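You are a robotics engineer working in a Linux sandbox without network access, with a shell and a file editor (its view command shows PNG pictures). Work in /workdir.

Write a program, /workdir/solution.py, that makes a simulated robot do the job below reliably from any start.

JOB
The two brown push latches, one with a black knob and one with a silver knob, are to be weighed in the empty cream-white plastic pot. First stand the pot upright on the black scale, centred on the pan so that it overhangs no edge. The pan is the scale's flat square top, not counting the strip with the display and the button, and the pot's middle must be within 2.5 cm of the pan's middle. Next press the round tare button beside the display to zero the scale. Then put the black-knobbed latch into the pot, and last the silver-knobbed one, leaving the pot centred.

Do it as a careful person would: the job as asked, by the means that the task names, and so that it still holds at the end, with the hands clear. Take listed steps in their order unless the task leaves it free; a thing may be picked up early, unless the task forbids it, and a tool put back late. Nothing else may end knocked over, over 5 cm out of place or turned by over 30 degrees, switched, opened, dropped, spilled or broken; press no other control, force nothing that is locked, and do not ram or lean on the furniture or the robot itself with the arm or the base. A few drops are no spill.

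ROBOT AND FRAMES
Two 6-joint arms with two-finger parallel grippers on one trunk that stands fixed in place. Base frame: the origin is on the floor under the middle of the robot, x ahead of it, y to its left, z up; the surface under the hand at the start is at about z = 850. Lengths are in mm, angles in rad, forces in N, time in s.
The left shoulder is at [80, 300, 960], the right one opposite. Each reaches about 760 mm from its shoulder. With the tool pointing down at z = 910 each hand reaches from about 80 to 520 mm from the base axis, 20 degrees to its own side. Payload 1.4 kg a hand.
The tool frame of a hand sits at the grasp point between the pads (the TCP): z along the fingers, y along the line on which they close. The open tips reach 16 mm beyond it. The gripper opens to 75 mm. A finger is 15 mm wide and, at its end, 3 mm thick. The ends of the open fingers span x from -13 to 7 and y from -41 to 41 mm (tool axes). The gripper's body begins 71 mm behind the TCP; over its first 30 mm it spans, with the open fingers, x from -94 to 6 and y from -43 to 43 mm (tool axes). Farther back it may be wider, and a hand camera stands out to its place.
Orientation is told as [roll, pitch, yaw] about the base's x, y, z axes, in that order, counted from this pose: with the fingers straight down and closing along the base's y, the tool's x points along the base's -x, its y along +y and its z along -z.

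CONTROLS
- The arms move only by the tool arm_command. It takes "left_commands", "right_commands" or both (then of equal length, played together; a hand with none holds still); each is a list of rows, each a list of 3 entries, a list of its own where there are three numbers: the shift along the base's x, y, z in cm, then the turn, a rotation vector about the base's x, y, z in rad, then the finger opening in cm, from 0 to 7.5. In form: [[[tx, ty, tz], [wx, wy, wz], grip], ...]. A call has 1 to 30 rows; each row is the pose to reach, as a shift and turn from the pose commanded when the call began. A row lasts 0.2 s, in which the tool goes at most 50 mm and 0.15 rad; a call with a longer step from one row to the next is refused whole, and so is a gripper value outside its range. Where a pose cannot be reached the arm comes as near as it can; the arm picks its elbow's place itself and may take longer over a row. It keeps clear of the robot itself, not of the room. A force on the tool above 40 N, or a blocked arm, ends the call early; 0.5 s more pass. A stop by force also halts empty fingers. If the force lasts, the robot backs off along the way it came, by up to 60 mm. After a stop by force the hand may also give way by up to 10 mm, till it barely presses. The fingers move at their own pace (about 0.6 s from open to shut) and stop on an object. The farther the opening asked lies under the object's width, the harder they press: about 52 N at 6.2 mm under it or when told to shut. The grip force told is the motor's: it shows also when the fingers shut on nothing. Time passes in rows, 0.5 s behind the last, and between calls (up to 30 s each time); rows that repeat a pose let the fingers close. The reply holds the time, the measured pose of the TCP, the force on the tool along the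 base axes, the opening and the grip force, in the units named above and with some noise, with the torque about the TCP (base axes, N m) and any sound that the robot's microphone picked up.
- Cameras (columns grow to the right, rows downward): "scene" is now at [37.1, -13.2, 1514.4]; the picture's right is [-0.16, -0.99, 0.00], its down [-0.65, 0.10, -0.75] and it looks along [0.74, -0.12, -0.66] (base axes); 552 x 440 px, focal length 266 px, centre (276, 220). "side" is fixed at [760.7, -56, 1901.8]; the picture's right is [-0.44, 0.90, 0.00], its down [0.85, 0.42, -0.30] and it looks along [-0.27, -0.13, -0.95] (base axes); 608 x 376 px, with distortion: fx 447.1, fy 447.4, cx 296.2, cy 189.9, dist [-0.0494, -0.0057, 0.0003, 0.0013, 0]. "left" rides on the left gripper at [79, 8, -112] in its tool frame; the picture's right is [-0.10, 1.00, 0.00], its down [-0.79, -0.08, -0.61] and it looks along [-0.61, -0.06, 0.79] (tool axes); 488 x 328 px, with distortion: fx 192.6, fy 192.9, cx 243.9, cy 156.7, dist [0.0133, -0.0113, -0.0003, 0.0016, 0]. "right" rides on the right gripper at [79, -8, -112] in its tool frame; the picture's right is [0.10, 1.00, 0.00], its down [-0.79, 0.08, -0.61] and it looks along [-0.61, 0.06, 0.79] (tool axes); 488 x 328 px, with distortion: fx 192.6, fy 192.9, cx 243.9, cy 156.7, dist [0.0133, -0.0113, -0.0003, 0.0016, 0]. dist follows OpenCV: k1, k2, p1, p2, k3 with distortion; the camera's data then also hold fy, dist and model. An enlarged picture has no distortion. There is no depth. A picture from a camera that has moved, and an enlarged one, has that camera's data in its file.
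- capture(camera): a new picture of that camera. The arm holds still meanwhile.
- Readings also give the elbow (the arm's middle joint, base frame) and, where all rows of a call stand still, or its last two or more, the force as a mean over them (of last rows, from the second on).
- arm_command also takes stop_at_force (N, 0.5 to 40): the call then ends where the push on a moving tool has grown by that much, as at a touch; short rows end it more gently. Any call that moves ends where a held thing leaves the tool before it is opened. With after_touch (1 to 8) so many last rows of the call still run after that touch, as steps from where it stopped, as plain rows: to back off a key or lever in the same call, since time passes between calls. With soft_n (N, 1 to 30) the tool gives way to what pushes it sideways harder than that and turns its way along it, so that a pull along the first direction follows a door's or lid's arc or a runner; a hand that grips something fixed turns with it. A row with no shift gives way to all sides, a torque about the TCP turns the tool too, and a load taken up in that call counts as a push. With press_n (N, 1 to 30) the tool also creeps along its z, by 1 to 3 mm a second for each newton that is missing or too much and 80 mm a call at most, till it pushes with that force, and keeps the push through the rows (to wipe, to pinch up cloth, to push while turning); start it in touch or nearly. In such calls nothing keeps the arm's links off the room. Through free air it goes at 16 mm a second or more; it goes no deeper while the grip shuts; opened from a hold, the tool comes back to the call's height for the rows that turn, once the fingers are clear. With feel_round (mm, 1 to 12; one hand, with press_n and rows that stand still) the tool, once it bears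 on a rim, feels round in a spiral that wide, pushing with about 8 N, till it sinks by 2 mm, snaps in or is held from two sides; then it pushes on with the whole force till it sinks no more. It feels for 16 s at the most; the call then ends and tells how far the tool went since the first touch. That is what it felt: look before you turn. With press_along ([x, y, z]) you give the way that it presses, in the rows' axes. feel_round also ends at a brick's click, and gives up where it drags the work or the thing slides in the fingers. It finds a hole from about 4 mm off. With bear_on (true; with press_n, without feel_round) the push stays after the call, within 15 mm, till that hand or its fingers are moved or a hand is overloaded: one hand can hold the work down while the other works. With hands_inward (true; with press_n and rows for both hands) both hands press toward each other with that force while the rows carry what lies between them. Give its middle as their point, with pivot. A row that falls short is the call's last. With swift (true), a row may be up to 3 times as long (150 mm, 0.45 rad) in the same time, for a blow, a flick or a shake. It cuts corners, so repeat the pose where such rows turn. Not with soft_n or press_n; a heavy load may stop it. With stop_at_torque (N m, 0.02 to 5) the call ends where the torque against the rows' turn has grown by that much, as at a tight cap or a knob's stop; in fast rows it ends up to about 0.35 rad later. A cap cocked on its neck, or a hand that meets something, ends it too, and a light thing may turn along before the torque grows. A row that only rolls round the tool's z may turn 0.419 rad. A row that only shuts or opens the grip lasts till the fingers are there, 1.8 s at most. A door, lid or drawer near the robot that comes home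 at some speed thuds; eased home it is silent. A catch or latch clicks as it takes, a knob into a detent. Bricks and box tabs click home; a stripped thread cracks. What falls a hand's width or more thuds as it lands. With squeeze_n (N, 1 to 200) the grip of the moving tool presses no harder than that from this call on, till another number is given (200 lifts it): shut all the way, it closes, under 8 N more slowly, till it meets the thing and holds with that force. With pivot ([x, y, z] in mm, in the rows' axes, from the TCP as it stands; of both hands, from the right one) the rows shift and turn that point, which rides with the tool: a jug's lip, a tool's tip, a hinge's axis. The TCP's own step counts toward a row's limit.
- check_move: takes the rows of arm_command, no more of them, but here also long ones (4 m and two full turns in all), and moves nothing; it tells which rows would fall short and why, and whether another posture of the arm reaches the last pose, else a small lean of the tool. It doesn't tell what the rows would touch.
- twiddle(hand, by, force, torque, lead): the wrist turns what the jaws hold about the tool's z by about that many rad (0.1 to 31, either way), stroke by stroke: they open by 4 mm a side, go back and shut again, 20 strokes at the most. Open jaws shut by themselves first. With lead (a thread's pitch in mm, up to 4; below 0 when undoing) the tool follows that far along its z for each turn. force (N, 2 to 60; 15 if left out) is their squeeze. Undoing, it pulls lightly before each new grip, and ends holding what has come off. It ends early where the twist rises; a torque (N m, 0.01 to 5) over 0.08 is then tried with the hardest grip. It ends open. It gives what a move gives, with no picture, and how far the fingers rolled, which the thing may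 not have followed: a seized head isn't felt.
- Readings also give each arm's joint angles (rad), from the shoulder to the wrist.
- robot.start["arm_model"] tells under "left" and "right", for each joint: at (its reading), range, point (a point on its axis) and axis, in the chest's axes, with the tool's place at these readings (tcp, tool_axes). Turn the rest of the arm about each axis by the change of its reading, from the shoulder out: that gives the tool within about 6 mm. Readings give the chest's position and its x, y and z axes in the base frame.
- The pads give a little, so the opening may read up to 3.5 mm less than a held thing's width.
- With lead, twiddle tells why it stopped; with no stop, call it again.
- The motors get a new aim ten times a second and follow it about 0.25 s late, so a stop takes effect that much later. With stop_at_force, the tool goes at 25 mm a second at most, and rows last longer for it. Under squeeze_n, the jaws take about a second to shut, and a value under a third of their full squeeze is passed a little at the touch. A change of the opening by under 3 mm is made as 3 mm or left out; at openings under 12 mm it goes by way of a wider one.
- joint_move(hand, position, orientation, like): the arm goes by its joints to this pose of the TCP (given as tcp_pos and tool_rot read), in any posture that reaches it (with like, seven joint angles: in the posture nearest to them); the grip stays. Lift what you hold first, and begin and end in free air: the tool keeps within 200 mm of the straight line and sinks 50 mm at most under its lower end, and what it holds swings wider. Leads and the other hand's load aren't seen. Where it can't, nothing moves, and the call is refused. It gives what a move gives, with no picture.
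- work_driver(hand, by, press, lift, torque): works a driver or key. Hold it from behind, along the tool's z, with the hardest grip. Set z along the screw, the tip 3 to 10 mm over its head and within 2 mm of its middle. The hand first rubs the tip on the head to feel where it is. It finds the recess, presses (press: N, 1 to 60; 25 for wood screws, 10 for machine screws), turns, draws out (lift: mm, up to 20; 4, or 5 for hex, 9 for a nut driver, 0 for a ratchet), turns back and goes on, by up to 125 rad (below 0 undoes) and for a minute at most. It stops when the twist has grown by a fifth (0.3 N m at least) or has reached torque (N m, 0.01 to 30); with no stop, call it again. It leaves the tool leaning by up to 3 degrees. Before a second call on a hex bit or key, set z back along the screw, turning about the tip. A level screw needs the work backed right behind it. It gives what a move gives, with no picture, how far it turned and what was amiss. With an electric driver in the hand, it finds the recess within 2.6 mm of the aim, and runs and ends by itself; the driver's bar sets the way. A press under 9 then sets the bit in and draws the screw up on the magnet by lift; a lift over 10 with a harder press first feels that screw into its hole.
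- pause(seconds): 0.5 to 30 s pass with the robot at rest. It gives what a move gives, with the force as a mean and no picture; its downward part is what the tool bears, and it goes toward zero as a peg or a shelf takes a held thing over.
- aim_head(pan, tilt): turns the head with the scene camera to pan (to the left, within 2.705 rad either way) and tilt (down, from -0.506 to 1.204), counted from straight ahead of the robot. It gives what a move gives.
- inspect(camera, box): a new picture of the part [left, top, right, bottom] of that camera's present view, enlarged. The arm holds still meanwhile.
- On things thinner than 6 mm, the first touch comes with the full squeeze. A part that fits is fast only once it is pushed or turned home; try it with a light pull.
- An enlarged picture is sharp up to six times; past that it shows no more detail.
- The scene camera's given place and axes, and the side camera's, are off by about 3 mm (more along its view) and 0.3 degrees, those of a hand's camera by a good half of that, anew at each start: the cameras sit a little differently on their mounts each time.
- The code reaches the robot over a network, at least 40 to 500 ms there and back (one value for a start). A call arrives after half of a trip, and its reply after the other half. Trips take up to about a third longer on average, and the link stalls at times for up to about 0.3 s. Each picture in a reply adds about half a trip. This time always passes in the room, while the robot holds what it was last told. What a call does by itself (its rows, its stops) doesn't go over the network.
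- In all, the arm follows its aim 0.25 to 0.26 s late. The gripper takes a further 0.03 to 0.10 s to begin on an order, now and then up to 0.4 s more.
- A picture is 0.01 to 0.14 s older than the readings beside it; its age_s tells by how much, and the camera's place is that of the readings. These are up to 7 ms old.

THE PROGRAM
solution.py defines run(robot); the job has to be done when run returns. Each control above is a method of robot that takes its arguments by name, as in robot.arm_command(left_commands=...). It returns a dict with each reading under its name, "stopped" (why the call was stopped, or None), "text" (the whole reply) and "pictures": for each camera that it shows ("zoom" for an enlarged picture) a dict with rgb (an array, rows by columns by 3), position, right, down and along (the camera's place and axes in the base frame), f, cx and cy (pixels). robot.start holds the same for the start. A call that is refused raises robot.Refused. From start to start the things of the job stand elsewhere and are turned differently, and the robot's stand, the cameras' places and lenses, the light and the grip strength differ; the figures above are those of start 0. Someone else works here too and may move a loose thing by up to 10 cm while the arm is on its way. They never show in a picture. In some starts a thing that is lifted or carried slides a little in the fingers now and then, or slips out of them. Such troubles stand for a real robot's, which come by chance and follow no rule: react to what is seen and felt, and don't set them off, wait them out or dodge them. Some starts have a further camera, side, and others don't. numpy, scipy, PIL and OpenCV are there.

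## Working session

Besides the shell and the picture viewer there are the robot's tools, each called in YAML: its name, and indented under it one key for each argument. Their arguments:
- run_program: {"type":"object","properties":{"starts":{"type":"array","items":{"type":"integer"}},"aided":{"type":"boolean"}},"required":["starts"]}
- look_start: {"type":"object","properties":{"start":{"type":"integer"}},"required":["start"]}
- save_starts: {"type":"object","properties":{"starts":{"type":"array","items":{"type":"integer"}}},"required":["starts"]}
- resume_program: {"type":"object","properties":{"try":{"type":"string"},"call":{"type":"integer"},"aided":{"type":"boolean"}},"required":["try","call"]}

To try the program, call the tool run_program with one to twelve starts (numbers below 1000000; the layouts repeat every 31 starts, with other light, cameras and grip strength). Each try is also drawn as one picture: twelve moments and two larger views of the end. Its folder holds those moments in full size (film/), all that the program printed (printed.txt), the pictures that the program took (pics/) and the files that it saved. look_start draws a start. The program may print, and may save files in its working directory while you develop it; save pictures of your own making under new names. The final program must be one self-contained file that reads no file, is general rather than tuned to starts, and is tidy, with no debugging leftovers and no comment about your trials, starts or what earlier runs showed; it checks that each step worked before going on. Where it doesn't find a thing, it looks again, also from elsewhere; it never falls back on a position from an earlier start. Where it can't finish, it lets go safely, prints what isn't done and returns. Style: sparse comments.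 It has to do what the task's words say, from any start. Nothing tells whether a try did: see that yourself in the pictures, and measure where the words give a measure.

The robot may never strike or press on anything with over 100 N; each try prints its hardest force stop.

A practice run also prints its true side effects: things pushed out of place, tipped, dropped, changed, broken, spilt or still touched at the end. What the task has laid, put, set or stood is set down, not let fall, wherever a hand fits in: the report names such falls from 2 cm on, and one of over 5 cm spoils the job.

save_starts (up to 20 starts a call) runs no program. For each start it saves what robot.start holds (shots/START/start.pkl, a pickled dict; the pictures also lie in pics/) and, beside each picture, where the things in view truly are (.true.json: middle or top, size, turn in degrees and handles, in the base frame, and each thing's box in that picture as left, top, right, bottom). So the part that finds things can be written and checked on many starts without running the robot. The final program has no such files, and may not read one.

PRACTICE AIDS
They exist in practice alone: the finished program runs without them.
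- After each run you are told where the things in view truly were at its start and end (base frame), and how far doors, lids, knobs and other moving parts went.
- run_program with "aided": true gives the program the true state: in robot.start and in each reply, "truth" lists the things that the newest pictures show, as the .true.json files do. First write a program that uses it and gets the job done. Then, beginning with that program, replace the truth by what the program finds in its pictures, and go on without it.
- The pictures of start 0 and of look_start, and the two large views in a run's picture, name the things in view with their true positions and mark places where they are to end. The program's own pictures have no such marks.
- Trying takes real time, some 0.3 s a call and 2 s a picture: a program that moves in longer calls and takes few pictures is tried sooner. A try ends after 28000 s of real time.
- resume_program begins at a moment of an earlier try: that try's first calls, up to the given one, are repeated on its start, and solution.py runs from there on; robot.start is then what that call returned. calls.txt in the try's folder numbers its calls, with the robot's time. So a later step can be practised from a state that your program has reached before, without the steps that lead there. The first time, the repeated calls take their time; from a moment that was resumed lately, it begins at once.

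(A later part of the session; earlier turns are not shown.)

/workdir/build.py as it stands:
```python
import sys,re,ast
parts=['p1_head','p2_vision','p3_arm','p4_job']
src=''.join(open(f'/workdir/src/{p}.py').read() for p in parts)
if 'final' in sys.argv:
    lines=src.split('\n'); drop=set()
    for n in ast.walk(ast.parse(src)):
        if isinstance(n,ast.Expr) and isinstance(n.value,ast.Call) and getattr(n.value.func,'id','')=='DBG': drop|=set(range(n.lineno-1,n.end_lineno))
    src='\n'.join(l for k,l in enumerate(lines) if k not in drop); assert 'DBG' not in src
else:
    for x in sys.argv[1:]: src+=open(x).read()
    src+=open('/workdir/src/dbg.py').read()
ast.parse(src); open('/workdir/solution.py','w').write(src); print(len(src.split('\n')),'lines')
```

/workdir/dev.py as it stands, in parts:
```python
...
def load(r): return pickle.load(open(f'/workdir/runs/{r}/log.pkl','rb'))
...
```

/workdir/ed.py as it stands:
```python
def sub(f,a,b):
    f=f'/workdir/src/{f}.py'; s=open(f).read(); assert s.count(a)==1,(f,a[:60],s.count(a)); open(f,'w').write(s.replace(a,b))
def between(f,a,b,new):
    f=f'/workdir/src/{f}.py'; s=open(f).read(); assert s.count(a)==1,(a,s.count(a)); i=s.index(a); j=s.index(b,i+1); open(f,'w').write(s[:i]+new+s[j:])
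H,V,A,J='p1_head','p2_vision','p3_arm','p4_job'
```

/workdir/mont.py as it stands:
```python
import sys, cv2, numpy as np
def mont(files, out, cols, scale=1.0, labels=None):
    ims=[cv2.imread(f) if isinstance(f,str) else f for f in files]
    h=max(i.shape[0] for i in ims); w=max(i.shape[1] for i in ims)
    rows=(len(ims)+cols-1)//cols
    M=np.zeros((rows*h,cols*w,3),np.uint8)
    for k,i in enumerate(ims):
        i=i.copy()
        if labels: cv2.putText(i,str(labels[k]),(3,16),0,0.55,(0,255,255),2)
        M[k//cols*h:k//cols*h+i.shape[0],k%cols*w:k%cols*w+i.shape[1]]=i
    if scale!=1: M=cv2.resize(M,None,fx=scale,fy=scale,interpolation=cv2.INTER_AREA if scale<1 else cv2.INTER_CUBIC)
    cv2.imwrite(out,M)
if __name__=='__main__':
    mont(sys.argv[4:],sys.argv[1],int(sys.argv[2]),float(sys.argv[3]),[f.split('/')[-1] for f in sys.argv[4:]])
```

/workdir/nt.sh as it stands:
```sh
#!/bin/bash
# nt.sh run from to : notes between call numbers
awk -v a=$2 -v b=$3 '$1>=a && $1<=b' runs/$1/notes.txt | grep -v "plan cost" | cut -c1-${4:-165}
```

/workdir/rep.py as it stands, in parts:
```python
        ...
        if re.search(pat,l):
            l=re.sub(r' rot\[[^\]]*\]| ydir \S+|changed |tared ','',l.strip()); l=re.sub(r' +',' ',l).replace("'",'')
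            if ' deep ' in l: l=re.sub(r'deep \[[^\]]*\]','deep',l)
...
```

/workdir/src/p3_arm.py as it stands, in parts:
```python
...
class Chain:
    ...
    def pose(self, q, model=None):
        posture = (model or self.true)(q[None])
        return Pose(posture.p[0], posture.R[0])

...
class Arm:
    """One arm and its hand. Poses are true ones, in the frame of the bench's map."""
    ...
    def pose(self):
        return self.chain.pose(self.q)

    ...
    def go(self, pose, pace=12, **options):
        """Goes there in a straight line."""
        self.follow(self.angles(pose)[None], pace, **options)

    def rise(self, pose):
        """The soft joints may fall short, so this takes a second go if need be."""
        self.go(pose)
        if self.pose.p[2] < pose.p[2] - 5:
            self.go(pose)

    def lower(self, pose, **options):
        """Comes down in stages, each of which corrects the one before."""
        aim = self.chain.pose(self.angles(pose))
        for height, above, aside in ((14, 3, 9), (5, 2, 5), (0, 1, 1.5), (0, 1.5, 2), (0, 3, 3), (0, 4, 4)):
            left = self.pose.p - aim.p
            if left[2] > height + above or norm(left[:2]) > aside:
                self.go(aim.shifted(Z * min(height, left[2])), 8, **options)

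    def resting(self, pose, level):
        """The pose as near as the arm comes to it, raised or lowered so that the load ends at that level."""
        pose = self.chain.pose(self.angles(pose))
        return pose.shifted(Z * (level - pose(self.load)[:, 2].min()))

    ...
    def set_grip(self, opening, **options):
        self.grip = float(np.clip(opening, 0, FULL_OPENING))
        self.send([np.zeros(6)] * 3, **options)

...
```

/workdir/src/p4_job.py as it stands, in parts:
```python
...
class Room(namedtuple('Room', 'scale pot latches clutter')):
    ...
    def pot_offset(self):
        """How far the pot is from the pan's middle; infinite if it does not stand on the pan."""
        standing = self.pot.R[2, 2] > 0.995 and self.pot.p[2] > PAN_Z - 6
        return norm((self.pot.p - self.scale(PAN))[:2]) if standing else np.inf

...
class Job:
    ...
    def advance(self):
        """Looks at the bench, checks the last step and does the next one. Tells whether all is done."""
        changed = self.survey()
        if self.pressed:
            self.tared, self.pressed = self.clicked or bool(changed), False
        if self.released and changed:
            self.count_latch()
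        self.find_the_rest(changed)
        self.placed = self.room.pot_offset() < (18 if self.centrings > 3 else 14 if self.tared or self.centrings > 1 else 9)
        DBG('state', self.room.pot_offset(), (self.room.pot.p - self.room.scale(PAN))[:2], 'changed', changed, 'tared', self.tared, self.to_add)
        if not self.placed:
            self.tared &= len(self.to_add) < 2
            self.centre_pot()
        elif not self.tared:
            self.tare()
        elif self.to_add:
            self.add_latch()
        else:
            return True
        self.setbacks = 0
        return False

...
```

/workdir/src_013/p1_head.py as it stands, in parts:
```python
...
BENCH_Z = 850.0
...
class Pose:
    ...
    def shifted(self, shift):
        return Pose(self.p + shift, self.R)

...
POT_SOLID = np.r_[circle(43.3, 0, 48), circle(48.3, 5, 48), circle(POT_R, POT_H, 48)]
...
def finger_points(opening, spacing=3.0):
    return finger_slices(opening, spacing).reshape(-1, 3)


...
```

run_program:
  starts: [82,1,4,7,9,22,26,30]
  aided: true

```text
start 82: the program ran to its end; ended at 273 s after 192 calls; force stops 0; side effects: none; picture: runs/014_start82/film.png
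truly, at the start (base frame, mm): plastic pot middle [472.0, 284.0, 900.0], turned -87.0 degrees; parts scale pan top [588.0, 8.0, 868.0], turned -90.0 degrees; parts scale tare button middle [484.0, -47.0, 869.0], slid to -0.0 (shut 0.0, open 2.0); push latch middle [418.0, -175.0, 865.0], turned -51.0 degrees; push latch middle [736.0, -229.0, 865.0], turned 151.0 degrees; parts scale middle [570.0, 8.0, 859.0], turned -90.0 degrees; charging socket middle [740.0, -142.0, 875.0], turned 0.0 degrees; van curtain middle [580.0, 599.0, 851.0], its own corners [[417.0, 809.0, 851.0], [417.0, 405.0, 851.0], [735.0, 397.0, 851.0], [734.0, 799.0, 851.0]], 100% lying open
truly, at the end (base frame, mm): plastic pot middle [584.0, 3.0, 918.0], turned -104.0 degrees; parts scale pan top [588.0, 8.0, 868.0], turned -90.0 degrees; parts scale tare button middle [484.0, -47.0, 869.0], slid to -0.0 (shut 0.0, open 2.0); push latch middle [572.0, -4.0, 888.0], turned 26.0 degrees; push latch middle [594.0, 10.0, 907.0], turned 178.0 degrees; van curtain middle [580.0, 599.0, 851.0], its own corners [[417.0, 809.0, 851.0], [417.0, 405.0, 851.0], [735.0, 397.0, 851.0], [734.0, 799.0, 851.0]], 100% lying open
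truly, parts that move: parts scale tare button slides from 0 (shut) to 2 (open) mm: -0 at the start, -0 to 2 on the way, -0 at the end
HOOK: drop at gap -12
Setback: hook drop
Done: the pot is centred, the scale was zeroed and both latches are in.
calls 192 pics 87 cpu 41

start 1: the program ran to its end; ended at 302 s after 205 calls; force stops 0; side effects: none; picture: runs/014_start1/film.png
truly, at the start (base frame, mm): plastic pot middle [518.0, 294.0, 900.0], turned 58.0 degrees; parts scale pan top [538.0, 49.0, 868.0], turned -90.0 degrees; parts scale tare button middle [434.0, -6.0, 869.0], slid to -0.0 (shut 0.0, open 2.0); push latch middle [432.0, -138.0, 865.0], turned -68.0 degrees; push latch middle [559.0, -164.0, 865.0], turned -96.0 degrees; parts scale middle [520.0, 49.0, 859.0], turned -90.0 degrees; charging socket middle [690.0, -101.0, 875.0], turned 0.0 degrees
truly, at the end (base frame, mm): plastic pot middle [549.0, 53.0, 918.0], turned -17.0 degrees; parts scale pan top [538.0, 49.0, 868.0], turned -90.0 degrees; parts scale tare button middle [434.0, -6.0, 869.0], slid to -0.0 (shut 0.0, open 2.0); push latch middle [557.0, 64.0, 906.0], turned -146.0 degrees; push latch middle [528.0, 40.0, 903.0], turned -150.0 degrees; van curtain middle [530.0, 699.0, 851.0], its own corners [[367.0, 909.0, 851.0], [367.0, 505.0, 851.0], [685.0, 497.0, 851.0], [684.0, 899.0, 851.0]], 100% lying open
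truly, parts that move: parts scale tare button slides from 0 (shut) to 2 (open) mm: -0 at the start, -0 to 2 on the way, -0 at the end
HOOK: drop at gap 29
Setback: hook drop
Done: the pot is centred, the scale was zeroed and both latches are in.
calls 205 pics 88 cpu 47

start 4: the program ran to its end; ended at 355 s after 217 calls; force stops 0; side effects: none; picture: runs/014_start4/film.png
truly, at the start (base frame, mm): plastic pot middle [444.0, 200.0, 900.0], turned -68.0 degrees; parts scale pan top [547.0, 0.0, 868.0], turned -90.0 degrees; parts scale tare button middle [443.0, -55.0, 869.0], slid to -0.0 (shut 0.0, open 2.0); push latch middle [499.0, -170.0, 865.0], turned -175.0 degrees; push latch middle [547.0, -326.0, 865.0], turned 47.0 degrees; parts scale middle [529.0, 0.0, 859.0], turned -90.0 degrees; charging socket middle [699.0, -150.0, 875.0], turned 0.0 degrees
truly, at the end (base frame, mm): plastic pot middle [550.0, -2.0, 918.0], turned -52.0 degrees; parts scale pan top [547.0, 0.0, 868.0], turned -90.0 degrees; parts scale tare button middle [443.0, -55.0, 869.0], slid to -0.0 (shut 0.0, open 2.0); push latch middle [549.0, -1.0, 887.0], turned -159.0 degrees; push latch middle [539.0, -9.0, 915.0], turned 25.0 degrees
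truly, parts that move: parts scale tare button slides from 0 (shut) to 2 (open) mm: -0 at the start, -0 to 2 on the way, -0 at the end
HOOK: drop at gap -17
Setback: hook drop
Setback: the pot is not where it was expected
Done: the pot is centred, the scale was zeroed and both latches are in.
calls 217 pics 99 cpu 51

start 7: the program ran to its end; ended at 325 s after 208 calls; force stops 0; side effects: none; picture: runs/014_start7/film.png
truly, at the start (base frame, mm): plastic pot middle [474.0, 73.0, 900.0], turned 102.0 degrees; parts scale pan top [588.0, -251.0, 868.0], turned -90.0 degrees; parts scale tare button middle [484.0, -306.0, 869.0], slid to -0.0 (shut 0.0, open 2.0); push latch middle [464.0, -407.0, 865.0], turned -86.0 degrees; push latch middle [706.0, -548.0, 865.0], turned -25.0 degrees; parts scale middle [570.0, -251.0, 859.0], turned -90.0 degrees; charging socket middle [740.0, -401.0, 875.0], turned 0.0 degrees; van curtain middle [580.0, 649.0, 851.0], its own corners [[417.0, 859.0, 851.0], [417.0, 455.0, 851.0], [735.0, 447.0, 851.0], [734.0, 849.0, 851.0]], 100% lying open
truly, at the end (base frame, mm): plastic pot middle [595.0, -251.0, 918.0], turned 87.0 degrees; parts scale pan top [588.0, -251.0, 868.0], turned -90.0 degrees; parts scale tare button middle [484.0, -306.0, 869.0], slid to -0.0 (shut 0.0, open 2.0); push latch middle [591.0, -251.0, 887.0], turned -164.0 degrees; push latch middle [587.0, -257.0, 917.0], turned 6.0 degrees; van curtain middle [580.0, 649.0, 851.0], its own corners [[417.0, 859.0, 851.0], [417.0, 455.0, 851.0], [735.0, 447.0, 851.0], [734.0, 849.0, 851.0]], 100% lying open
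truly, parts that move: parts scale tare button slides from 0 (shut) to 2 (open) mm: -0 at the start, -0 to 2 on the way, -0 at the end
HOOK: drop at gap 2
Setback: hook drop
Done: the pot is centred, the scale was zeroed and both latches are in.
calls 208 pics 87 cpu 43

start 9: the program ran to its end; ended at 320 s after 202 calls; force stops 0; side effects: none; picture: runs/014_start9/film.png
truly, at the start (base frame, mm): plastic pot middle [469.0, 242.0, 900.0], turned 48.0 degrees; parts scale pan top [533.0, 0.0, 868.0], turned -90.0 degrees; parts scale tare button middle [429.0, -55.0, 869.0], slid to -0.0 (shut 0.0, open 2.0); push latch middle [452.0, -151.0, 865.0], turned 43.0 degrees; push latch middle [519.0, -264.0, 865.0], turned 73.0 degrees; parts scale middle [515.0, 0.0, 859.0], turned -90.0 degrees; charging socket middle [685.0, -150.0, 875.0], turned 0.0 degrees
truly, at the end (base frame, mm): plastic pot middle [534.0, -2.0, 918.0], turned 20.0 degrees; parts scale pan top [533.0, 0.0, 868.0], turned -90.0 degrees; parts scale tare button middle [429.0, -55.0, 869.0], slid to -0.0 (shut 0.0, open 2.0); push latch middle [543.0, -7.0, 889.0], turned 7.0 degrees; push latch middle [539.0, 3.0, 921.0], turned 34.0 degrees
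truly, parts that move: parts scale tare button slides from 0 (shut) to 2 (open) mm: -0 at the start, -0 to 2 on the way, -0 at the end
HOOK: drop at gap 14
Setback: hook drop
Done: the pot is centred, the scale was zeroed and both latches are in.
calls 202 pics 91 cpu 47

start 22: the program ran to its end; ended at 354 s after 208 calls; force stops 0; side effects: none; picture: runs/014_start22/film.png
truly, at the start (base frame, mm): plastic pot middle [532.0, 354.0, 900.0], turned -145.0 degrees; parts scale pan top [538.0, 32.0, 868.0], turned -90.0 degrees; parts scale tare button middle [434.0, -23.0, 869.0], slid to -0.0 (shut 0.0, open 2.0); push latch middle [337.0, -172.0, 865.0], turned -23.0 degrees; push latch middle [472.0, -244.0, 865.0], turned 169.0 degrees; van curtain middle [530.0, 699.0, 851.0], its own corners [[367.0, 909.0, 851.0], [367.0, 505.0, 851.0], [685.0, 497.0, 851.0], [684.0, 899.0, 851.0]], 100% lying open; charging socket middle [690.0, -118.0, 875.0], turned 0.0 degrees; parts scale middle [520.0, 32.0, 859.0], turned -90.0 degrees
truly, at the end (base frame, mm): plastic pot middle [541.0, 31.0, 918.0], turned 175.0 degrees; parts scale pan top [538.0, 32.0, 868.0], turned -90.0 degrees; parts scale tare button middle [434.0, -23.0, 869.0], slid to -0.0 (shut 0.0, open 2.0); push latch middle [542.0, 22.0, 887.0], turned 42.0 degrees; push latch middle [553.0, 38.0, 912.0], turned -131.0 degrees; van curtain middle [530.0, 699.0, 851.0], its own corners [[367.0, 909.0, 851.0], [367.0, 505.0, 851.0], [685.0, 497.0, 851.0], [684.0, 899.0, 851.0]], 100% lying open
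truly, parts that move: parts scale tare button slides from 0 (shut) to 2 (open) mm: -0 at the start, -0 to 2 on the way, -0 at the end
HOOK: drop at gap 21
Setback: hook drop
Setback: the latch is not where it was expected
Done: the pot is centred, the scale was zeroed and both latches are in.
calls 208 pics 99 cpu 52

start 26: the program ran to its end; ended at 394 s after 265 calls; force stops 0; side effects: none; picture: runs/014_start26/film.png
truly, at the start (base frame, mm): plastic pot middle [510.0, 231.0, 900.0], turned 77.0 degrees; parts scale pan top [588.0, -95.0, 868.0], turned -90.0 degrees; parts scale tare button middle [484.0, -150.0, 869.0], slid to -0.0 (shut 0.0, open 2.0); push latch middle [470.0, -263.0, 865.0], turned 43.0 degrees; push latch middle [726.0, -345.0, 865.0], turned -116.0 degrees; parts scale middle [570.0, -95.0, 859.0], turned -90.0 degrees; charging socket middle [740.0, -245.0, 875.0], turned 0.0 degrees
truly, at the end (base frame, mm): plastic pot middle [588.0, -99.0, 918.0], turned 45.0 degrees; parts scale pan top [588.0, -95.0, 868.0], turned -90.0 degrees; parts scale tare button middle [484.0, -150.0, 869.0], slid to -0.0 (shut 0.0, open 2.0); push latch middle [580.0, -104.0, 887.0], turned 25.0 degrees; push latch middle [600.0, -92.0, 909.0], turned -131.0 degrees
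truly, parts that move: parts scale tare button slides from 0 (shut) to 2 (open) mm: -0 at the start, -0 to 2 on the way, -0 at the end
HOOK: drop at gap 27
Setback: hook drop
Done: the pot is centred, the scale was zeroed and both latches are in.
calls 265 pics 115 cpu 58

start 30: the program ran to its end; ended at 340 s after 250 calls; force stops 0; side effects: none; picture: runs/014_start30/film.png
truly, at the start (base frame, mm): plastic pot middle [556.0, 259.0, 900.0], turned -78.0 degrees; parts scale pan top [688.0, -38.0, 868.0], turned -90.0 degrees; parts scale tare button middle [584.0, -93.0, 869.0], slid to -0.0 (shut 0.0, open 2.0); push latch middle [485.0, -187.0, 865.0], turned -96.0 degrees; push latch middle [663.0, -326.0, 865.0], turned 12.0 degrees; parts scale middle [670.0, -38.0, 859.0], turned -90.0 degrees; van curtain middle [680.0, 599.0, 851.0], its own corners [[517.0, 809.0, 851.0], [517.0, 405.0, 851.0], [835.0, 397.0, 851.0], [834.0, 799.0, 851.0]], 100% lying open
truly, at the end (base frame, mm): plastic pot middle [688.0, -37.0, 918.0], turned -101.0 degrees; parts scale pan top [688.0, -38.0, 868.0], turned -90.0 degrees; parts scale tare button middle [584.0, -93.0, 869.0], slid to -0.0 (shut 0.0, open 2.0); push latch middle [675.0, -34.0, 888.0], turned -23.0 degrees; push latch middle [698.0, -49.0, 907.0], turned 28.0 degrees
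truly, parts that move: parts scale tare button slides from 0 (shut) to 2 (open) mm: -0 at the start, -0 to 2 on the way, -0 at the end
HOOK: drop at gap 33
Setback: hook drop
Done: the pot is centred, the scale was zeroed and both latches are in.
calls 250 pics 115 cpu 49
```

```bash
cd /workdir && for s in 1 7 26 30; do echo == $s; grep -E "^[0-9]+ (pot |state|setback|set down|held pot|latch plan|deep)" runs/014_start$s/notes.txt | sed -E 's/ +/ /g; s/ydir [^ ]*//; s/changed |tared //g' | cut -c1-120 | awk '/latch plan black/{exit} {print}'; done
```

```text
== 1
16 pot [515.2 293.7 850. ] rot[-0. 0. 0.] 0.99
19 state inf [-20.7 245.3] None False ['black', 'silver']
19 pot plan left [503.9 340.1 945.1] pitch 35 head 8 
34 held pot [513.1 293.9 886.4] rot[-2. 0. 8.] 0.61 [-0.59 -0.04 -1.81 0.02 -0.01 -0.02]
34 pot depth 24.86 tilt 1.59
38 setback hook drop
49 pot [522.5 157.7 862.1] rot[-15. 0. 0.] 1.00
52 state inf [-13.4 109.3] True False ['black', 'silver']
52 pot plan left [510.9 138. 966. ] pitch 40 head -28 
67 held pot [521.6 157.6 893.9] rot[-15. -0. -8.] 0.76 [-1.18 -1.79 1.57 0. -0.01 -0. ]
67 pot depth 23.91 tilt 15.45
71 held pot [537.9 45.1 885.8] rot[ -1. -2. -45.] 0.78 [-2.33 0.15 1.91 -0. -0.04 0. ]
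71 pot depth 23.31 tilt 2.12
74 held pot [534.3 48. 877.8] rot[ -0. -0. -45.] 0.79 [-0.39 -0.1 -0.26 -0. -0.01 0. ]
74 pot depth 23.70 tilt 0.12
77 set down [-0.6 0.9 -0.5]
88 pot [535.2 47.2 868. ] rot[-0. 0. 0.] 0.99
91 state 1.41 [-0.7 -1.2] True False ['black', 'silver']
115 pot [535.2 47.2 868. ] rot[-0. 0. 0.] 0.99
118 state 1.40 [-0.7 -1.2] True True ['black', 'silver']
== 7
16 pot [475.8 67.8 850. ] rot[-0. 0. -0.] 0.99
19 state inf [-115.5 324.5] None False ['black', 'silver']
19 pot plan right [497.6 25.3 945.1] pitch 35 head 33 
36 held pot [470.9 61.4 887.1] rot[-0. 0. 33.] 0.73 [ 4.99 -1.78 -2.98 -0. 0.01 0. ]
36 pot depth 27.42 tilt 0.41
41 setback hook drop
62 pot [446.1 32.6 850. ] rot[-0. 0. 0.] 0.97
65 state inf [-145.2 289.3] False False ['black', 'silver']
65 pot plan right [467.3 -10.1 945.1] pitch 35 head 32 
78 held pot [440.4 28.2 889.6] rot[-0. 0. 32.] 0.74 [ 5.31 -1.31 -3.1 0. 0. -0. ]
78 pot depth 22.76 tilt 0.18
82 held pot [ 601. -257.9 890.4] rot[ 0. -3. -4.] 0.89 [-3. -0.13 3.04 -0. -0.04 -0. ]
82 pot depth 22.07 tilt 3.29
85 held pot [ 588.2 -256. 874. ] rot[ 0. 1. -4.] 0.92 [-0.16 -0.13 -0.06 0. -0. -0. ]
85 pot depth 22.24 tilt 0.78
88 set down [ 1. 0.5 -0. ]
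98 pot [ 592.8 -255.2 868. ] rot[-0. 0. 0.] 0.99
101 state 2.14 [1.6 1.5] True False ['black', 'silver']
122 pot [ 592.8 -255.2 868. ] rot[-0. 0. 0.] 0.99
125 state 2.14 [1.6 1.4] True True ['black', 'silver']
== 26
16 pot [511.1 235.7 850. ] rot[-0. 0. -0.] 1.00
19 state inf [-78.9 326.4] None False ['black', 'silver']
19 pot plan left [491.2 192.1 945.5] pitch 55 head -17 
35 held pot [504.9 237.3 884.9] rot[ -0. -1. -16.] 0.87 [ 1.57 0.19 -3.04 0.01 -0.02 -0.01]
35 pot depth 22.94 tilt 0.73
39 setback hook drop
60 pot [466.6 242. 850. ] rot[-0. 0. 0.] 0.99
63 state inf [-123.3 332.6] False False ['black', 'silver']
63 pot plan left [459.7 289.4 945.5] pitch 55 head 0 
77 held pot [463.9 238.2 887.4] rot[-3. -2. 0.] 0.75 [-1.44 -4.19 -0.04 0.02 -0.05 -0.03]
77 pot depth 19.53 tilt 3.36
81 held pot [596. -91.4 882.4] rot[ 1. -4. -19.] 0.97 [-3.04 0.9 5.59 -0.01 -0.06 0.01]
81 pot depth 19.05 tilt 3.91
84 held pot [586.6 -88.8 870. ] rot[ 0. -0. -20.] 1.00 [-0.29 -0.45 -0.05 0. -0. -0. ]
84 pot depth 19.20 tilt 0.44
87 set down [ 2.6 -0.1 2.5]
97 pot [592.4 -92.3 868. ] rot[-0. 0. 0.] 0.99
100 state 2.96 [ 2.5 -1.7] True False ['black', 'silver']
124 pot [ 526.4 -100.8 868. ] rot[-0. 0. -0.] 0.98
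127 state 64.28 [-63.5 -10.1] True True ['black', 'silver']
127 pot plan right [497.4 -62.9 963.1] pitch 35 head 32 
141 held pot [ 527.4 -105.7 870.2] rot[-2. -1. 32.] 0.94 [ 2.08 -4.82 -2.65 0.04 -0.02 -0.03]
141 pot depth 23.54 tilt 2.42
144 held pot [590.7 -90. 868.7] rot[-0. 0. 32.] 0.95 [ 0.16 0.04 0.09 -0. 0. 0. ]
144 pot depth 23.46 tilt 0.21
146 set down [-1.4 -0.6 0.2]
156 pot [588.4 -90.9 868. ] rot[-0. 0. -0.] 1.00
159 state 1.58 [-1.6 -0.3] True False ['black', 'silver']
181 pot [588.4 -90.9 868. ] rot[-0. 0. -0.] 1.00
184 state 1.59 [-1.6 -0.3] False True ['black', 'silver']
== 30
16 pot [557.2 257.8 850. ] rot[-0. 0. -0.] 0.99
19 state inf [-133.9 296. ] None False ['black', 'silver']
19 pot plan left [546.9 304.7 946.9] pitch 75 head 4 
34 held pot [563.8 256.7 889.4] rot[-1. -6. 4.] 0.71 [-9.36 -2.52 7.33 0.01 -0.11 -0.02]
34 pot depth 18.09 tilt 5.96
38 setback hook drop
49 pot [644.4 97.3 850. ] rot[-0. 0. 0.] 0.99
52 state inf [-46.8 135.6] False False ['black', 'silver']
52 pot plan right [651.6 49.8 946.5] pitch 65 head 17 
69 held pot [634. 93.1 888.6] rot[ 2. -1. 17.] 0.81 [ 1.81 0.13 -7.21 -0.02 -0.03 0.03]
69 pot depth 19.33 tilt 1.91
73 held pot [693.6 -37.9 893.8] rot[-0. -0. 14.] 0.79 [ 0.12 -0.35 -0.14 0. 0. -0.01]
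73 pot depth 19.46 tilt 0.43
76 held pot [691.5 -34.3 876.7] rot[ 0. 0. 14.] 0.78 [ 0.05 -0.07 -0.04 0. 0. -0. ]
76 pot depth 19.50 tilt 0.51
80 set down [0.3 1.2 1.1]
90 pot [690.9 -37. 868. ] rot[-0. 0. -0.] 0.99
93 state 1.28 [-0.3 1.2] True False ['black', 'silver']
116 pot [638.1 -56.7 868. ] rot[-0. 0. 0.] 1.00
119 state 56.15 [-53. -18.5] True True ['black', 'silver']
119 pot plan right [ 650. -103.2 964.5] pitch 65 head 23 
132 held pot [636. -59.1 869.2] rot[ 2. -0. 22.] 0.83 [-0.08 -0.08 -3.89 -0.02 -0. 0.04]
132 pot depth 14.55 tilt 2.01
135 held pot [690.7 -38.1 866.3] rot[-0. 1. 23.] 0.86 [-0.12 0.09 0.4 0. 0. -0. ]
135 pot depth 14.60 tilt 0.52
135 set down [-0.4 0.1 -1.7]
145 pot [691.6 -39.6 868. ] rot[-0. 0. -0.] 0.99
148 state 1.47 [ 0.5 -1.4] False False ['black', 'silver']
171 pot [691.6 -39.6 868. ] rot[-0. 0. -0.] 0.99
174 state 1.47 [ 0.5 -1.4] False True ['black', 'silver']
```

```bash
cd /workdir && ./nt.sh 014_start26 104 124 130; sed -n '108,120p' runs/014_start26/calls.txt | cut -c1-150
```

```text
104 fix [ 296.8 -141.2 1064. ] pitch 15 head 32 ydir 124/-0 [ 0.1 -1.1 -2.7] [-0.4  0.4 -0.1] sd [1.2 2.4 1.5]
   105 t158 r n16 d[ 188.1   -8.4 -134.1] g0 -> [485.2, -150.2, 939.0] op 0.0 gf 36 F[1. 1. 3.] 
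106 fix [ 483.4 -147.8  930.7] pitch 30 head 19 ydir 110/-1 [2.8 1.3 0.4] [-0.3  0.3  0.4] sd [0.3 0.5 0.2]
106 watch scale [572.9 -89.8 850. ] rot[ 0. -0. -0.] 0.87 [ 0.94  0.87 -0.   -0.   -0.   -0.01]
106 watch pot [593.1 -92.2 868. ] rot[-0.  0.  0.] 0.87 [ 0.73  0.09 -0.02 -0.   -0.   -0.  ]
   107 t161 r n3 d[-3.6  1.6  0.4] g0 -> [480.1, -150.9, 928.7] op 0.0 gf 36 F[4. 3. 1.] 
   108 t162 r n4 d[  1.4  -2.  -19. ] g0 -> [483.5, -151.6, 919.3] op 0.0 gf 36 F[-2.  0.  0.] 
   109 t163 r n2 d[-2.5  3.3 -4.2] g0 -> [482.0, -150.0, 916.1] op 0.0 gf 36 F[-1. -0.  3.] 
110 fix [ 483.2 -146.4  908.8] pitch 30 head 20 ydir 110/0 [ 0.5 -1.6 -0.8] [ 0.   0.2 -0.1] sd [0.2 0.4 0.2]
110 watch scale [573.1 -89.3 850. ] rot[ 0. -0.  0.] 0.86 [ 1.21  1.36 -0.   -0.   -0.    0.  ]
110 unseen pot 
   111 t165 r n3 d[ -0.9   0.2 -11.7] g0 -> [480.8, -150.2, 904.0] op 0.0 gf 36 F[-1. -2.  1.] 
   112 t166 r n2 d[ 0.1  2.6 -3.9] g0 -> [481.2, -148.2, 900.1] op 0.0 gf 36 F[-1. -1.  2.] 
   113 t168 r n6 d[  1.3  -4.1 -12.4] g0 -> [482.0, -150.1, 894.3] op 0.0 gf 36 F[-0.  0.  5.] heard: click
113 press [ 1.1 -1.  -0.5] True
   114 t170 r n6 d[ 0.6  4.2 49.3] g0 -> [480.6, -150.3, 924.1] op 0.0 gf 36 F[-0.  0. -2.] 
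   115 t171 r n2 d[ 0.6 -2.   5.5] g0 -> [480.4, -151.8, 928.7] op 0.0 gf 36 F[-1.  1. -3.] 
   116 t174 r n9 d[-0.7 -4.  83.9] g0 -> [480.6, -152.3, 1013.6] op 0.0 gf 36 F[-1. -0. -2.] 
   117 t179 r n23 d[-292.4 -414.4   44.4] g0 -> [189.6, -571.2, 1067.4] op 0.0 gf 36 F[ 2. -3.  2.] 
123 scale [571.9 -90.7 850. ] rot[ 0. -0.  0.] 0.92
124 pot [ 526.4 -100.8  868. ] rot[-0.  0. -0.] 0.98
108 162.1 s arm_command
109 163.2 s arm_command
110 163.3 s capture
111 165.3 s arm_command
112 166.3 s arm_command
113 168.2 s arm_command
114 170.1 s arm_command
115 171.2 s arm_command
116 173.6 s arm_command
117 178.9 s arm_command
118 180.0 s aim_head
119 180.2 s capture
120 180.4 s inspect
```

```bash
cd /workdir && python - <<'E'
import pickle
st,L=pickle.load(open('runs/014_start26/log.pkl','rb'))
calls=[(n,kw) for n,kw,o in L[110:117]]
src='''import cv2, numpy as np
CALLS=%r
def run(robot):
    k=0
    def shot():
        nonlocal k
        r=robot.inspect(camera='scene',box=[216,130,366,270])
        cv2.imwrite('s%%02d.png'%%k,r['pictures']['zoom']['rgb'][...,::-1]); 
        print(k,r.get('t'),[t.get('centre',t.get('middle')) for t in r.get('truth',[]) if 'pot' in t['name']]); k+=1
    shot()
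    for n,kw in CALLS:
        getattr(robot,n)(**kw); shot()
'''%calls
open('solution.py','w').write(src)
E
```

```text
(no output)
```

resume_program:
  try: "014_start26"
  call: 110
  aided: true

```text
start 26: the program ran to its end; ended at 180 s after 15 calls; force stops 0; side effects: none; picture: runs/015_start26/film.png
truly, at the start (base frame, mm): plastic pot middle [510.0, 231.0, 900.0], turned 77.0 degrees; parts scale pan top [588.0, -95.0, 868.0], turned -90.0 degrees; parts scale tare button middle [484.0, -150.0, 869.0], slid to -0.0 (shut 0.0, open 2.0); push latch middle [470.0, -263.0, 865.0], turned 43.0 degrees; push latch middle [726.0, -345.0, 865.0], turned -116.0 degrees; parts scale middle [570.0, -95.0, 859.0], turned -90.0 degrees; charging socket middle [740.0, -245.0, 875.0], turned 0.0 degrees
truly, at the end (base frame, mm): plastic pot middle [590.0, -97.0, 918.0], turned 55.0 degrees; parts scale pan top [588.0, -95.0, 868.0], turned -90.0 degrees; parts scale tare button middle [484.0, -150.0, 869.0], slid to -0.0 (shut 0.0, open 2.0); push latch middle [470.0, -263.0, 865.0], turned 43.0 degrees; push latch middle [726.0, -345.0, 865.0], turned -116.0 degrees
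truly, parts that move: parts scale tare button slides from 0 (shut) to 2 (open) mm: -0 at the start, -0 to 2 on the way, -0 at the end
0 None [[590.0, -97.0, 918.0]]
1 None [[590.0, -97.0, 918.0]]
2 None [[590.0, -97.0, 918.0]]
3 None [[590.0, -97.0, 918.0]]
4 None [[590.0, -97.0, 918.0]]
5 None [[590.0, -97.0, 918.0]]
6 None [[590.0, -97.0, 918.0]]
7 None [[590.0, -97.0, 918.0]]
```

```bash
cd /workdir && python mont.py v/a.png 4 0.7 runs/015_start26/s00.png runs/015_start26/s03.png runs/015_start26/s06.png runs/014_start26/d124_pot.jpg; python build.py
```

```text
1453 lines
```

View /workdir/v/a.png

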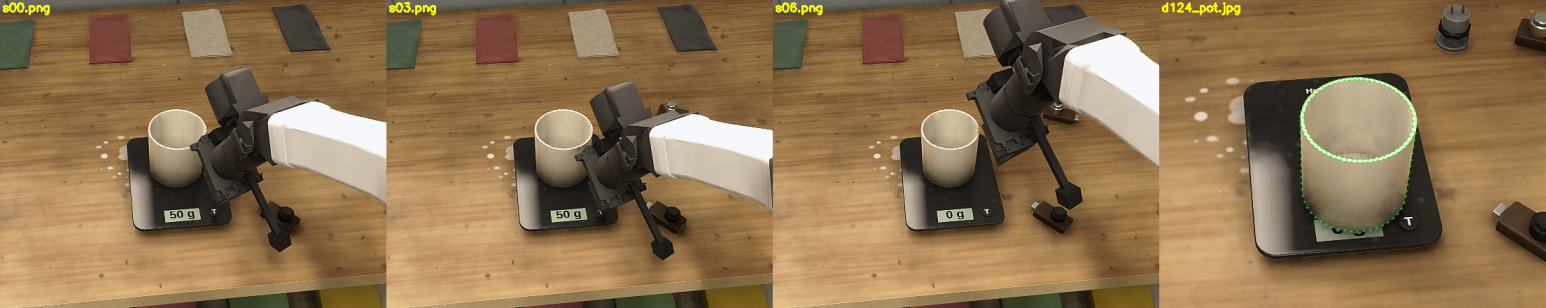

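```bash
cd /workdir && python - <<'E'
from ed import *
sub(J,"        if self.released and changed:\n","        if self.released and changed and self.room.pot_offset() < 30:\n")
E
cat > hook_slide.py <<'E'

_travel = Arm.travel
HOOK = {'done': False}
def _ht(self, goal, room, level=False):
    if HOOK['done'] or len(self.load) != len(POT_SOLID): return _travel(self, goal, room, level)
    HOOK['done'] = True
    rng = np.random.default_rng(int(abs(self.q[0] * 1e5)))
    depth = self.pose(self.load)[:, 2].max() - self.pose(finger_points(0))[:, 2].min()
    slide = depth - rng.uniform(3, 11)
    print('HOOK: depth %.0f slide %.0f' % (depth, slide))
    back = self.pose
    self.lower(self.resting(self.pose, BENCH_Z - 0.5)); self.set_grip(12)
    z = self.pose.p[2]; up = self.pose.shifted(Z * slide); self.go(up); self.go(up)
    print('HOOK: rose %.0f' % (self.pose.p[2] - z))
    self.set_grip(0, squeeze_n=40); self.rise(back)
    return _travel(self, goal, room, level)
Arm.travel = _ht
_tare = Job.tare
class Enough(BaseException): pass
def _stop(self): raise Enough
Job.tare = _stop
_run0 = run
def run(robot):
    try: _run0(robot)
    except Enough: print('HOOK: pot placed')
E
python build.py hook_slide.py
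```

```text
1478 lines
```

run_program:
  starts: [30,61,2,23,26,8,14,18,1,15]
  aided: true

```text
start 30: the program ran to its end; ended at 154 s after 119 calls; force stops 0; side effects: none; picture: runs/016_start30/film.png
truly, at the start (base frame, mm): plastic pot middle [556.0, 259.0, 900.0], turned -78.0 degrees; parts scale pan top [688.0, -38.0, 868.0], turned -90.0 degrees; parts scale tare button middle [584.0, -93.0, 869.0], slid to -0.0 (shut 0.0, open 2.0); push latch middle [485.0, -187.0, 865.0], turned -96.0 degrees; push latch middle [663.0, -326.0, 865.0], turned 12.0 degrees; parts scale middle [670.0, -38.0, 859.0], turned -90.0 degrees; van curtain middle [680.0, 599.0, 851.0], its own corners [[517.0, 809.0, 851.0], [517.0, 405.0, 851.0], [835.0, 397.0, 851.0], [834.0, 799.0, 851.0]], 100% lying open
truly, at the end (base frame, mm): plastic pot middle [688.0, -39.0, 918.0], turned -74.0 degrees; parts scale pan top [688.0, -38.0, 868.0], turned -90.0 degrees; parts scale tare button middle [584.0, -93.0, 869.0], slid to -0.0 (shut 0.0, open 2.0); push latch middle [485.0, -187.0, 865.0], turned -96.0 degrees; push latch middle [663.0, -326.0, 865.0], turned 12.0 degrees
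truly, parts that move: parts scale tare button slides from 0 (shut) to 2 (open) mm: -0 at the start, -0 to -0 on the way, -0 at the end
HOOK: depth 22 slide 15
HOOK: rose 4
Setback: the pot is not where it was expected
HOOK: pot placed
calls 119 pics 57 cpu 20

start 61: the program ran to its end; ended at 96 s after 66 calls; force stops 0; side effects: none; picture: runs/016_start61/film.png
truly, at the start (base frame, mm): plastic pot middle [556.0, 259.0, 900.0], turned -78.0 degrees; parts scale pan top [688.0, -38.0, 868.0], turned -90.0 degrees; parts scale tare button middle [584.0, -93.0, 869.0], slid to -0.0 (shut 0.0, open 2.0); push latch middle [485.0, -187.0, 865.0], turned -96.0 degrees; push latch middle [663.0, -326.0, 865.0], turned 12.0 degrees; parts scale middle [670.0, -38.0, 859.0], turned -90.0 degrees; van curtain middle [680.0, 599.0, 851.0], its own corners [[517.0, 809.0, 851.0], [517.0, 405.0, 851.0], [835.0, 397.0, 851.0], [834.0, 799.0, 851.0]], 100% lying open
truly, at the end (base frame, mm): plastic pot middle [691.0, -45.0, 918.0], turned -89.0 degrees; parts scale pan top [688.0, -38.0, 868.0], turned -90.0 degrees; parts scale tare button middle [584.0, -93.0, 869.0], slid to -0.0 (shut 0.0, open 2.0); push latch middle [485.0, -187.0, 865.0], turned -96.0 degrees; push latch middle [663.0, -326.0, 865.0], turned 12.0 degrees
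truly, parts that move: parts scale tare button slides from 0 (shut) to 2 (open) mm: -0 at the start, -0 to -0 on the way, -0 at the end
HOOK: depth 11 slide 3
HOOK: rose 6
Setback: the pot has slid down in the fingers
HOOK: pot placed
calls 66 pics 29 cpu 10

start 2: the program ran to its end; ended at 118 s after 84 calls; force stops 0; side effects: none; picture: runs/016_start2/film.png
truly, at the start (base frame, mm): plastic pot middle [629.0, -21.0, 900.0], turned 33.0 degrees; parts scale pan top [588.0, -190.0, 868.0], turned -90.0 degrees; parts scale tare button middle [484.0, -245.0, 869.0], slid to -0.0 (shut 0.0, open 2.0); push latch middle [440.0, -386.0, 865.0], turned 8.0 degrees; push latch middle [676.0, -508.0, 865.0], turned 124.0 degrees; parts scale middle [570.0, -190.0, 859.0], turned -90.0 degrees; charging socket middle [740.0, -340.0, 875.0], turned 0.0 degrees; van curtain middle [580.0, 649.0, 851.0], its own corners [[417.0, 859.0, 851.0], [417.0, 455.0, 851.0], [735.0, 447.0, 851.0], [734.0, 849.0, 851.0]], 100% lying open
truly, at the end (base frame, mm): plastic pot middle [587.0, -190.0, 918.0], turned 21.0 degrees; parts scale pan top [588.0, -190.0, 868.0], turned -90.0 degrees; parts scale tare button middle [484.0, -245.0, 869.0], slid to -0.0 (shut 0.0, open 2.0); push latch middle [440.0, -386.0, 865.0], turned 8.0 degrees; push latch middle [676.0, -508.0, 865.0], turned 124.0 degrees; van curtain middle [580.0, 649.0, 851.0], its own corners [[417.0, 859.0, 851.0], [417.0, 455.0, 851.0], [735.0, 447.0, 851.0], [734.0, 849.0, 851.0]], 100% lying open
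truly, parts that move: parts scale tare button slides from 0 (shut) to 2 (open) mm: -0 at the start, -0 to -0 on the way, -0 at the end
Setback: the pot is not where it was expected
HOOK: depth 17 slide 7
HOOK: rose 6
HOOK: pot placed
calls 84 pics 41 cpu 16

start 23: the program ran to its end; ended at 97 s after 66 calls; force stops 0; side effects: none; picture: runs/016_start23/film.png
truly, at the start (base frame, mm): plastic pot middle [590.0, 149.0, 900.0], turned -155.0 degrees; parts scale pan top [588.0, -103.0, 868.0], turned -90.0 degrees; parts scale tare button middle [484.0, -158.0, 869.0], slid to -0.0 (shut 0.0, open 2.0); push latch middle [558.0, -230.0, 865.0], turned -27.0 degrees; push latch middle [700.0, -398.0, 865.0], turned -9.0 degrees; parts scale middle [570.0, -103.0, 859.0], turned -90.0 degrees; charging socket middle [740.0, -253.0, 875.0], turned 0.0 degrees; van curtain middle [580.0, 699.0, 851.0], its own corners [[417.0, 909.0, 851.0], [417.0, 505.0, 851.0], [735.0, 497.0, 851.0], [734.0, 899.0, 851.0]], 100% lying open
truly, at the end (base frame, mm): plastic pot middle [590.0, -106.0, 918.0], turned 177.0 degrees; parts scale pan top [588.0, -103.0, 868.0], turned -90.0 degrees; parts scale tare button middle [484.0, -158.0, 869.0], slid to -0.0 (shut 0.0, open 2.0); push latch middle [558.0, -230.0, 865.0], turned -27.0 degrees; push latch middle [700.0, -398.0, 865.0], turned -9.0 degrees
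truly, parts that move: parts scale tare button slides from 0 (shut) to 2 (open) mm: -0 at the start, -0 to -0 on the way, -0 at the end
HOOK: depth 25 slide 16
HOOK: rose 19
Setback: the pot has slid down in the fingers
HOOK: pot placed
calls 66 pics 29 cpu 11

start 26: the program ran to its end; ended at 143 s after 99 calls; force stops 0; side effects: none; picture: runs/016_start26/film.png
truly, at the start (base frame, mm): plastic pot middle [510.0, 231.0, 900.0], turned 77.0 degrees; parts scale pan top [588.0, -95.0, 868.0], turned -90.0 degrees; parts scale tare button middle [484.0, -150.0, 869.0], slid to -0.0 (shut 0.0, open 2.0); push latch middle [470.0, -263.0, 865.0], turned 43.0 degrees; push latch middle [726.0, -345.0, 865.0], turned -116.0 degrees; parts scale middle [570.0, -95.0, 859.0], turned -90.0 degrees; charging socket middle [740.0, -245.0, 875.0], turned 0.0 degrees
truly, at the end (base frame, mm): plastic pot middle [590.0, -95.0, 918.0], turned 25.0 degrees; parts scale pan top [588.0, -95.0, 868.0], turned -90.0 degrees; parts scale tare button middle [484.0, -150.0, 869.0], slid to -0.0 (shut 0.0, open 2.0); push latch middle [470.0, -263.0, 865.0], turned 43.0 degrees; push latch middle [726.0, -345.0, 865.0], turned -116.0 degrees
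truly, parts that move: parts scale tare button slides from 0 (shut) to 2 (open) mm: -0 at the start, -0 to -0 on the way, -0 at the end
HOOK: depth 22 slide 17
HOOK: rose 15
Setback: the pot has slid down in the fingers
HOOK: pot placed
calls 99 pics 45 cpu 21

start 8: the program ran to its end; ended at 87 s after 64 calls; force stops 0; side effects: none; picture: runs/016_start8/film.png
truly, at the start (base frame, mm): plastic pot middle [536.0, 86.0, 900.0], turned -95.0 degrees; parts scale pan top [638.0, -163.0, 868.0], turned -90.0 degrees; parts scale tare button middle [534.0, -218.0, 869.0], slid to -0.0 (shut 0.0, open 2.0); push latch middle [526.0, -346.0, 865.0], turned -56.0 degrees; push latch middle [615.0, -394.0, 865.0], turned -33.0 degrees; parts scale middle [620.0, -163.0, 859.0], turned -90.0 degrees; charging socket middle [790.0, -313.0, 875.0], turned 0.0 degrees
truly, at the end (base frame, mm): plastic pot middle [634.0, -163.0, 918.0], turned -122.0 degrees; parts scale pan top [638.0, -163.0, 868.0], turned -90.0 degrees; parts scale tare button middle [534.0, -218.0, 869.0], slid to -0.0 (shut 0.0, open 2.0); push latch middle [526.0, -346.0, 865.0], turned -56.0 degrees; push latch middle [615.0, -394.0, 865.0], turned -33.0 degrees
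truly, parts that move: parts scale tare button slides from 0 (shut) to 2 (open) mm: -0 at the start, -0 to -0 on the way, -0 at the end
HOOK: depth 29 slide 18
HOOK: rose 16
HOOK: pot placed
calls 64 pics 30 cpu 11

start 14: the program ran to its end; ended at 135 s after 97 calls; force stops 0; side effects: none; picture: runs/016_start14/film.png
truly, at the start (base frame, mm): plastic pot middle [557.0, 230.0, 900.0], turned 52.0 degrees; parts scale pan top [638.0, -98.0, 868.0], turned -90.0 degrees; parts scale tare button middle [534.0, -153.0, 869.0], slid to -0.0 (shut 0.0, open 2.0); push latch middle [569.0, -348.0, 865.0], turned -23.0 degrees; push latch middle [659.0, -386.0, 865.0], turned 150.0 degrees; parts scale middle [620.0, -98.0, 859.0], turned -90.0 degrees; charging socket middle [790.0, -248.0, 875.0], turned 0.0 degrees
truly, at the end (base frame, mm): plastic pot middle [638.0, -97.0, 918.0], turned 24.0 degrees; parts scale pan top [638.0, -98.0, 868.0], turned -90.0 degrees; parts scale tare button middle [534.0, -153.0, 869.0], slid to -0.0 (shut 0.0, open 2.0); push latch middle [569.0, -348.0, 865.0], turned -23.0 degrees; push latch middle [659.0, -386.0, 865.0], turned 150.0 degrees
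truly, parts that move: parts scale tare button slides from 0 (shut) to 2 (open) mm: -0 at the start, -0 to -0 on the way, -0 at the end
HOOK: depth 21 slide 14
HOOK: rose 12
Setback: the pot has slid down in the fingers
HOOK: pot placed
calls 97 pics 45 cpu 18

start 18: the program ran to its end; ended at 81 s after 61 calls; force stops 0; side effects: none; picture: runs/016_start18/film.png
truly, at the start (base frame, mm): plastic pot middle [534.0, 235.0, 900.0], turned -152.0 degrees; parts scale pan top [633.0, 50.0, 868.0], turned -90.0 degrees; parts scale tare button middle [529.0, -5.0, 869.0], slid to -0.0 (shut 0.0, open 2.0); push latch middle [451.0, -133.0, 865.0], turned 13.0 degrees; push latch middle [662.0, -243.0, 865.0], turned 23.0 degrees; parts scale middle [615.0, 50.0, 859.0], turned -90.0 degrees; lining carpet piece middle [652.0, -632.0, 851.0], its own corners [[530.0, -507.0, 854.0], [525.0, -745.0, 851.0], [766.0, -752.0, 852.0], [771.0, -513.0, 851.0]], 100% lying open; charging socket middle [785.0, -100.0, 875.0], turned 0.0 degrees
truly, at the end (base frame, mm): plastic pot middle [635.0, 47.0, 918.0], turned -170.0 degrees; parts scale pan top [633.0, 50.0, 868.0], turned -90.0 degrees; parts scale tare button middle [529.0, -5.0, 869.0], slid to -0.0 (shut 0.0, open 2.0); push latch middle [451.0, -133.0, 865.0], turned 13.0 degrees; push latch middle [662.0, -243.0, 865.0], turned 23.0 degrees
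truly, parts that move: parts scale tare button slides from 0 (shut) to 2 (open) mm: -0 at the start, -0 to -0 on the way, -0 at the end
HOOK: depth 20 slide 17
HOOK: rose 15
Setback: the pot has slid down in the fingers
HOOK: pot placed
calls 61 pics 29 cpu 11

start 1: the program ran to its end; ended at 86 s after 66 calls; force stops 0; side effects: none; picture: runs/016_start1/film.png
truly, at the start (base frame, mm): plastic pot middle [518.0, 294.0, 900.0], turned 58.0 degrees; parts scale pan top [538.0, 49.0, 868.0], turned -90.0 degrees; parts scale tare button middle [434.0, -6.0, 869.0], slid to -0.0 (shut 0.0, open 2.0); push latch middle [432.0, -138.0, 865.0], turned -68.0 degrees; push latch middle [559.0, -164.0, 865.0], turned -96.0 degrees; parts scale middle [520.0, 49.0, 859.0], turned -90.0 degrees; charging socket middle [690.0, -101.0, 875.0], turned 0.0 degrees
truly, at the end (base frame, mm): plastic pot middle [540.0, 43.0, 918.0], turned 30.0 degrees; parts scale pan top [538.0, 49.0, 868.0], turned -90.0 degrees; parts scale tare button middle [434.0, -6.0, 869.0], slid to -0.0 (shut 0.0, open 2.0); push latch middle [432.0, -138.0, 865.0], turned -68.0 degrees; push latch middle [559.0, -164.0, 865.0], turned -96.0 degrees; van curtain middle [530.0, 699.0, 851.0], its own corners [[367.0, 909.0, 851.0], [367.0, 505.0, 851.0], [685.0, 497.0, 851.0], [684.0, 899.0, 851.0]], 100% lying open
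truly, parts that move: parts scale tare button slides from 0 (shut) to 2 (open) mm: -0 at the start, -0 to -0 on the way, -0 at the end
HOOK: depth 22 slide 17
HOOK: rose 16
Setback: the pot has slid down in the fingers
HOOK: pot placed
calls 66 pics 29 cpu 11

start 15: the program ran to its end; ended at 155 s after 95 calls; force stops 0; side effects: none; picture: runs/016_start15/film.png
truly, at the start (base frame, mm): plastic pot middle [430.0, 111.0, 900.0], turned -175.0 degrees; parts scale pan top [471.0, -100.0, 868.0], turned -90.0 degrees; parts scale tare button middle [367.0, -155.0, 869.0], slid to -0.0 (shut 0.0, open 2.0); push latch middle [357.0, -256.0, 865.0], turned 178.0 degrees; push latch middle [411.0, -362.0, 865.0], turned -124.0 degrees; parts scale middle [453.0, -100.0, 859.0], turned -90.0 degrees; charging socket middle [623.0, -250.0, 875.0], turned 0.0 degrees; van curtain middle [530.0, 649.0, 851.0], its own corners [[367.0, 859.0, 851.0], [367.0, 455.0, 851.0], [685.0, 447.0, 851.0], [684.0, 849.0, 851.0]], 100% lying open
truly, at the end (base frame, mm): plastic pot middle [474.0, -101.0, 918.0], turned 174.0 degrees; parts scale pan top [471.0, -100.0, 868.0], turned -90.0 degrees; parts scale tare button middle [367.0, -155.0, 869.0], slid to -0.0 (shut 0.0, open 2.0); push latch middle [357.0, -256.0, 865.0], turned 178.0 degrees; push latch middle [411.0, -362.0, 865.0], turned -124.0 degrees; van curtain middle [530.0, 649.0, 851.0], its own corners [[367.0, 859.0, 851.0], [367.0, 455.0, 851.0], [685.0, 447.0, 851.0], [684.0, 849.0, 851.0]], 100% lying open
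truly, parts that move: parts scale tare button slides from 0 (shut) to 2 (open) mm: -0 at the start, -0 to -0 on the way, -0 at the end
HOOK: depth 24 slide 20
HOOK: rose 19
43 STOP stopped in row 6 (right hand): the held thing left the tool; the commanded pose is now the measured one
Setback: the right arm was stopped: stopped in row 6 (right hand): the held thing left the tool; the commanded pose is now the measured one
HOOK: pot placed
calls 95 pics 44 cpu 20
```

```bash
cd /workdir && python build.py && rm -rf src_017 && cp -r src src_017
```

```text
1453 lines
```

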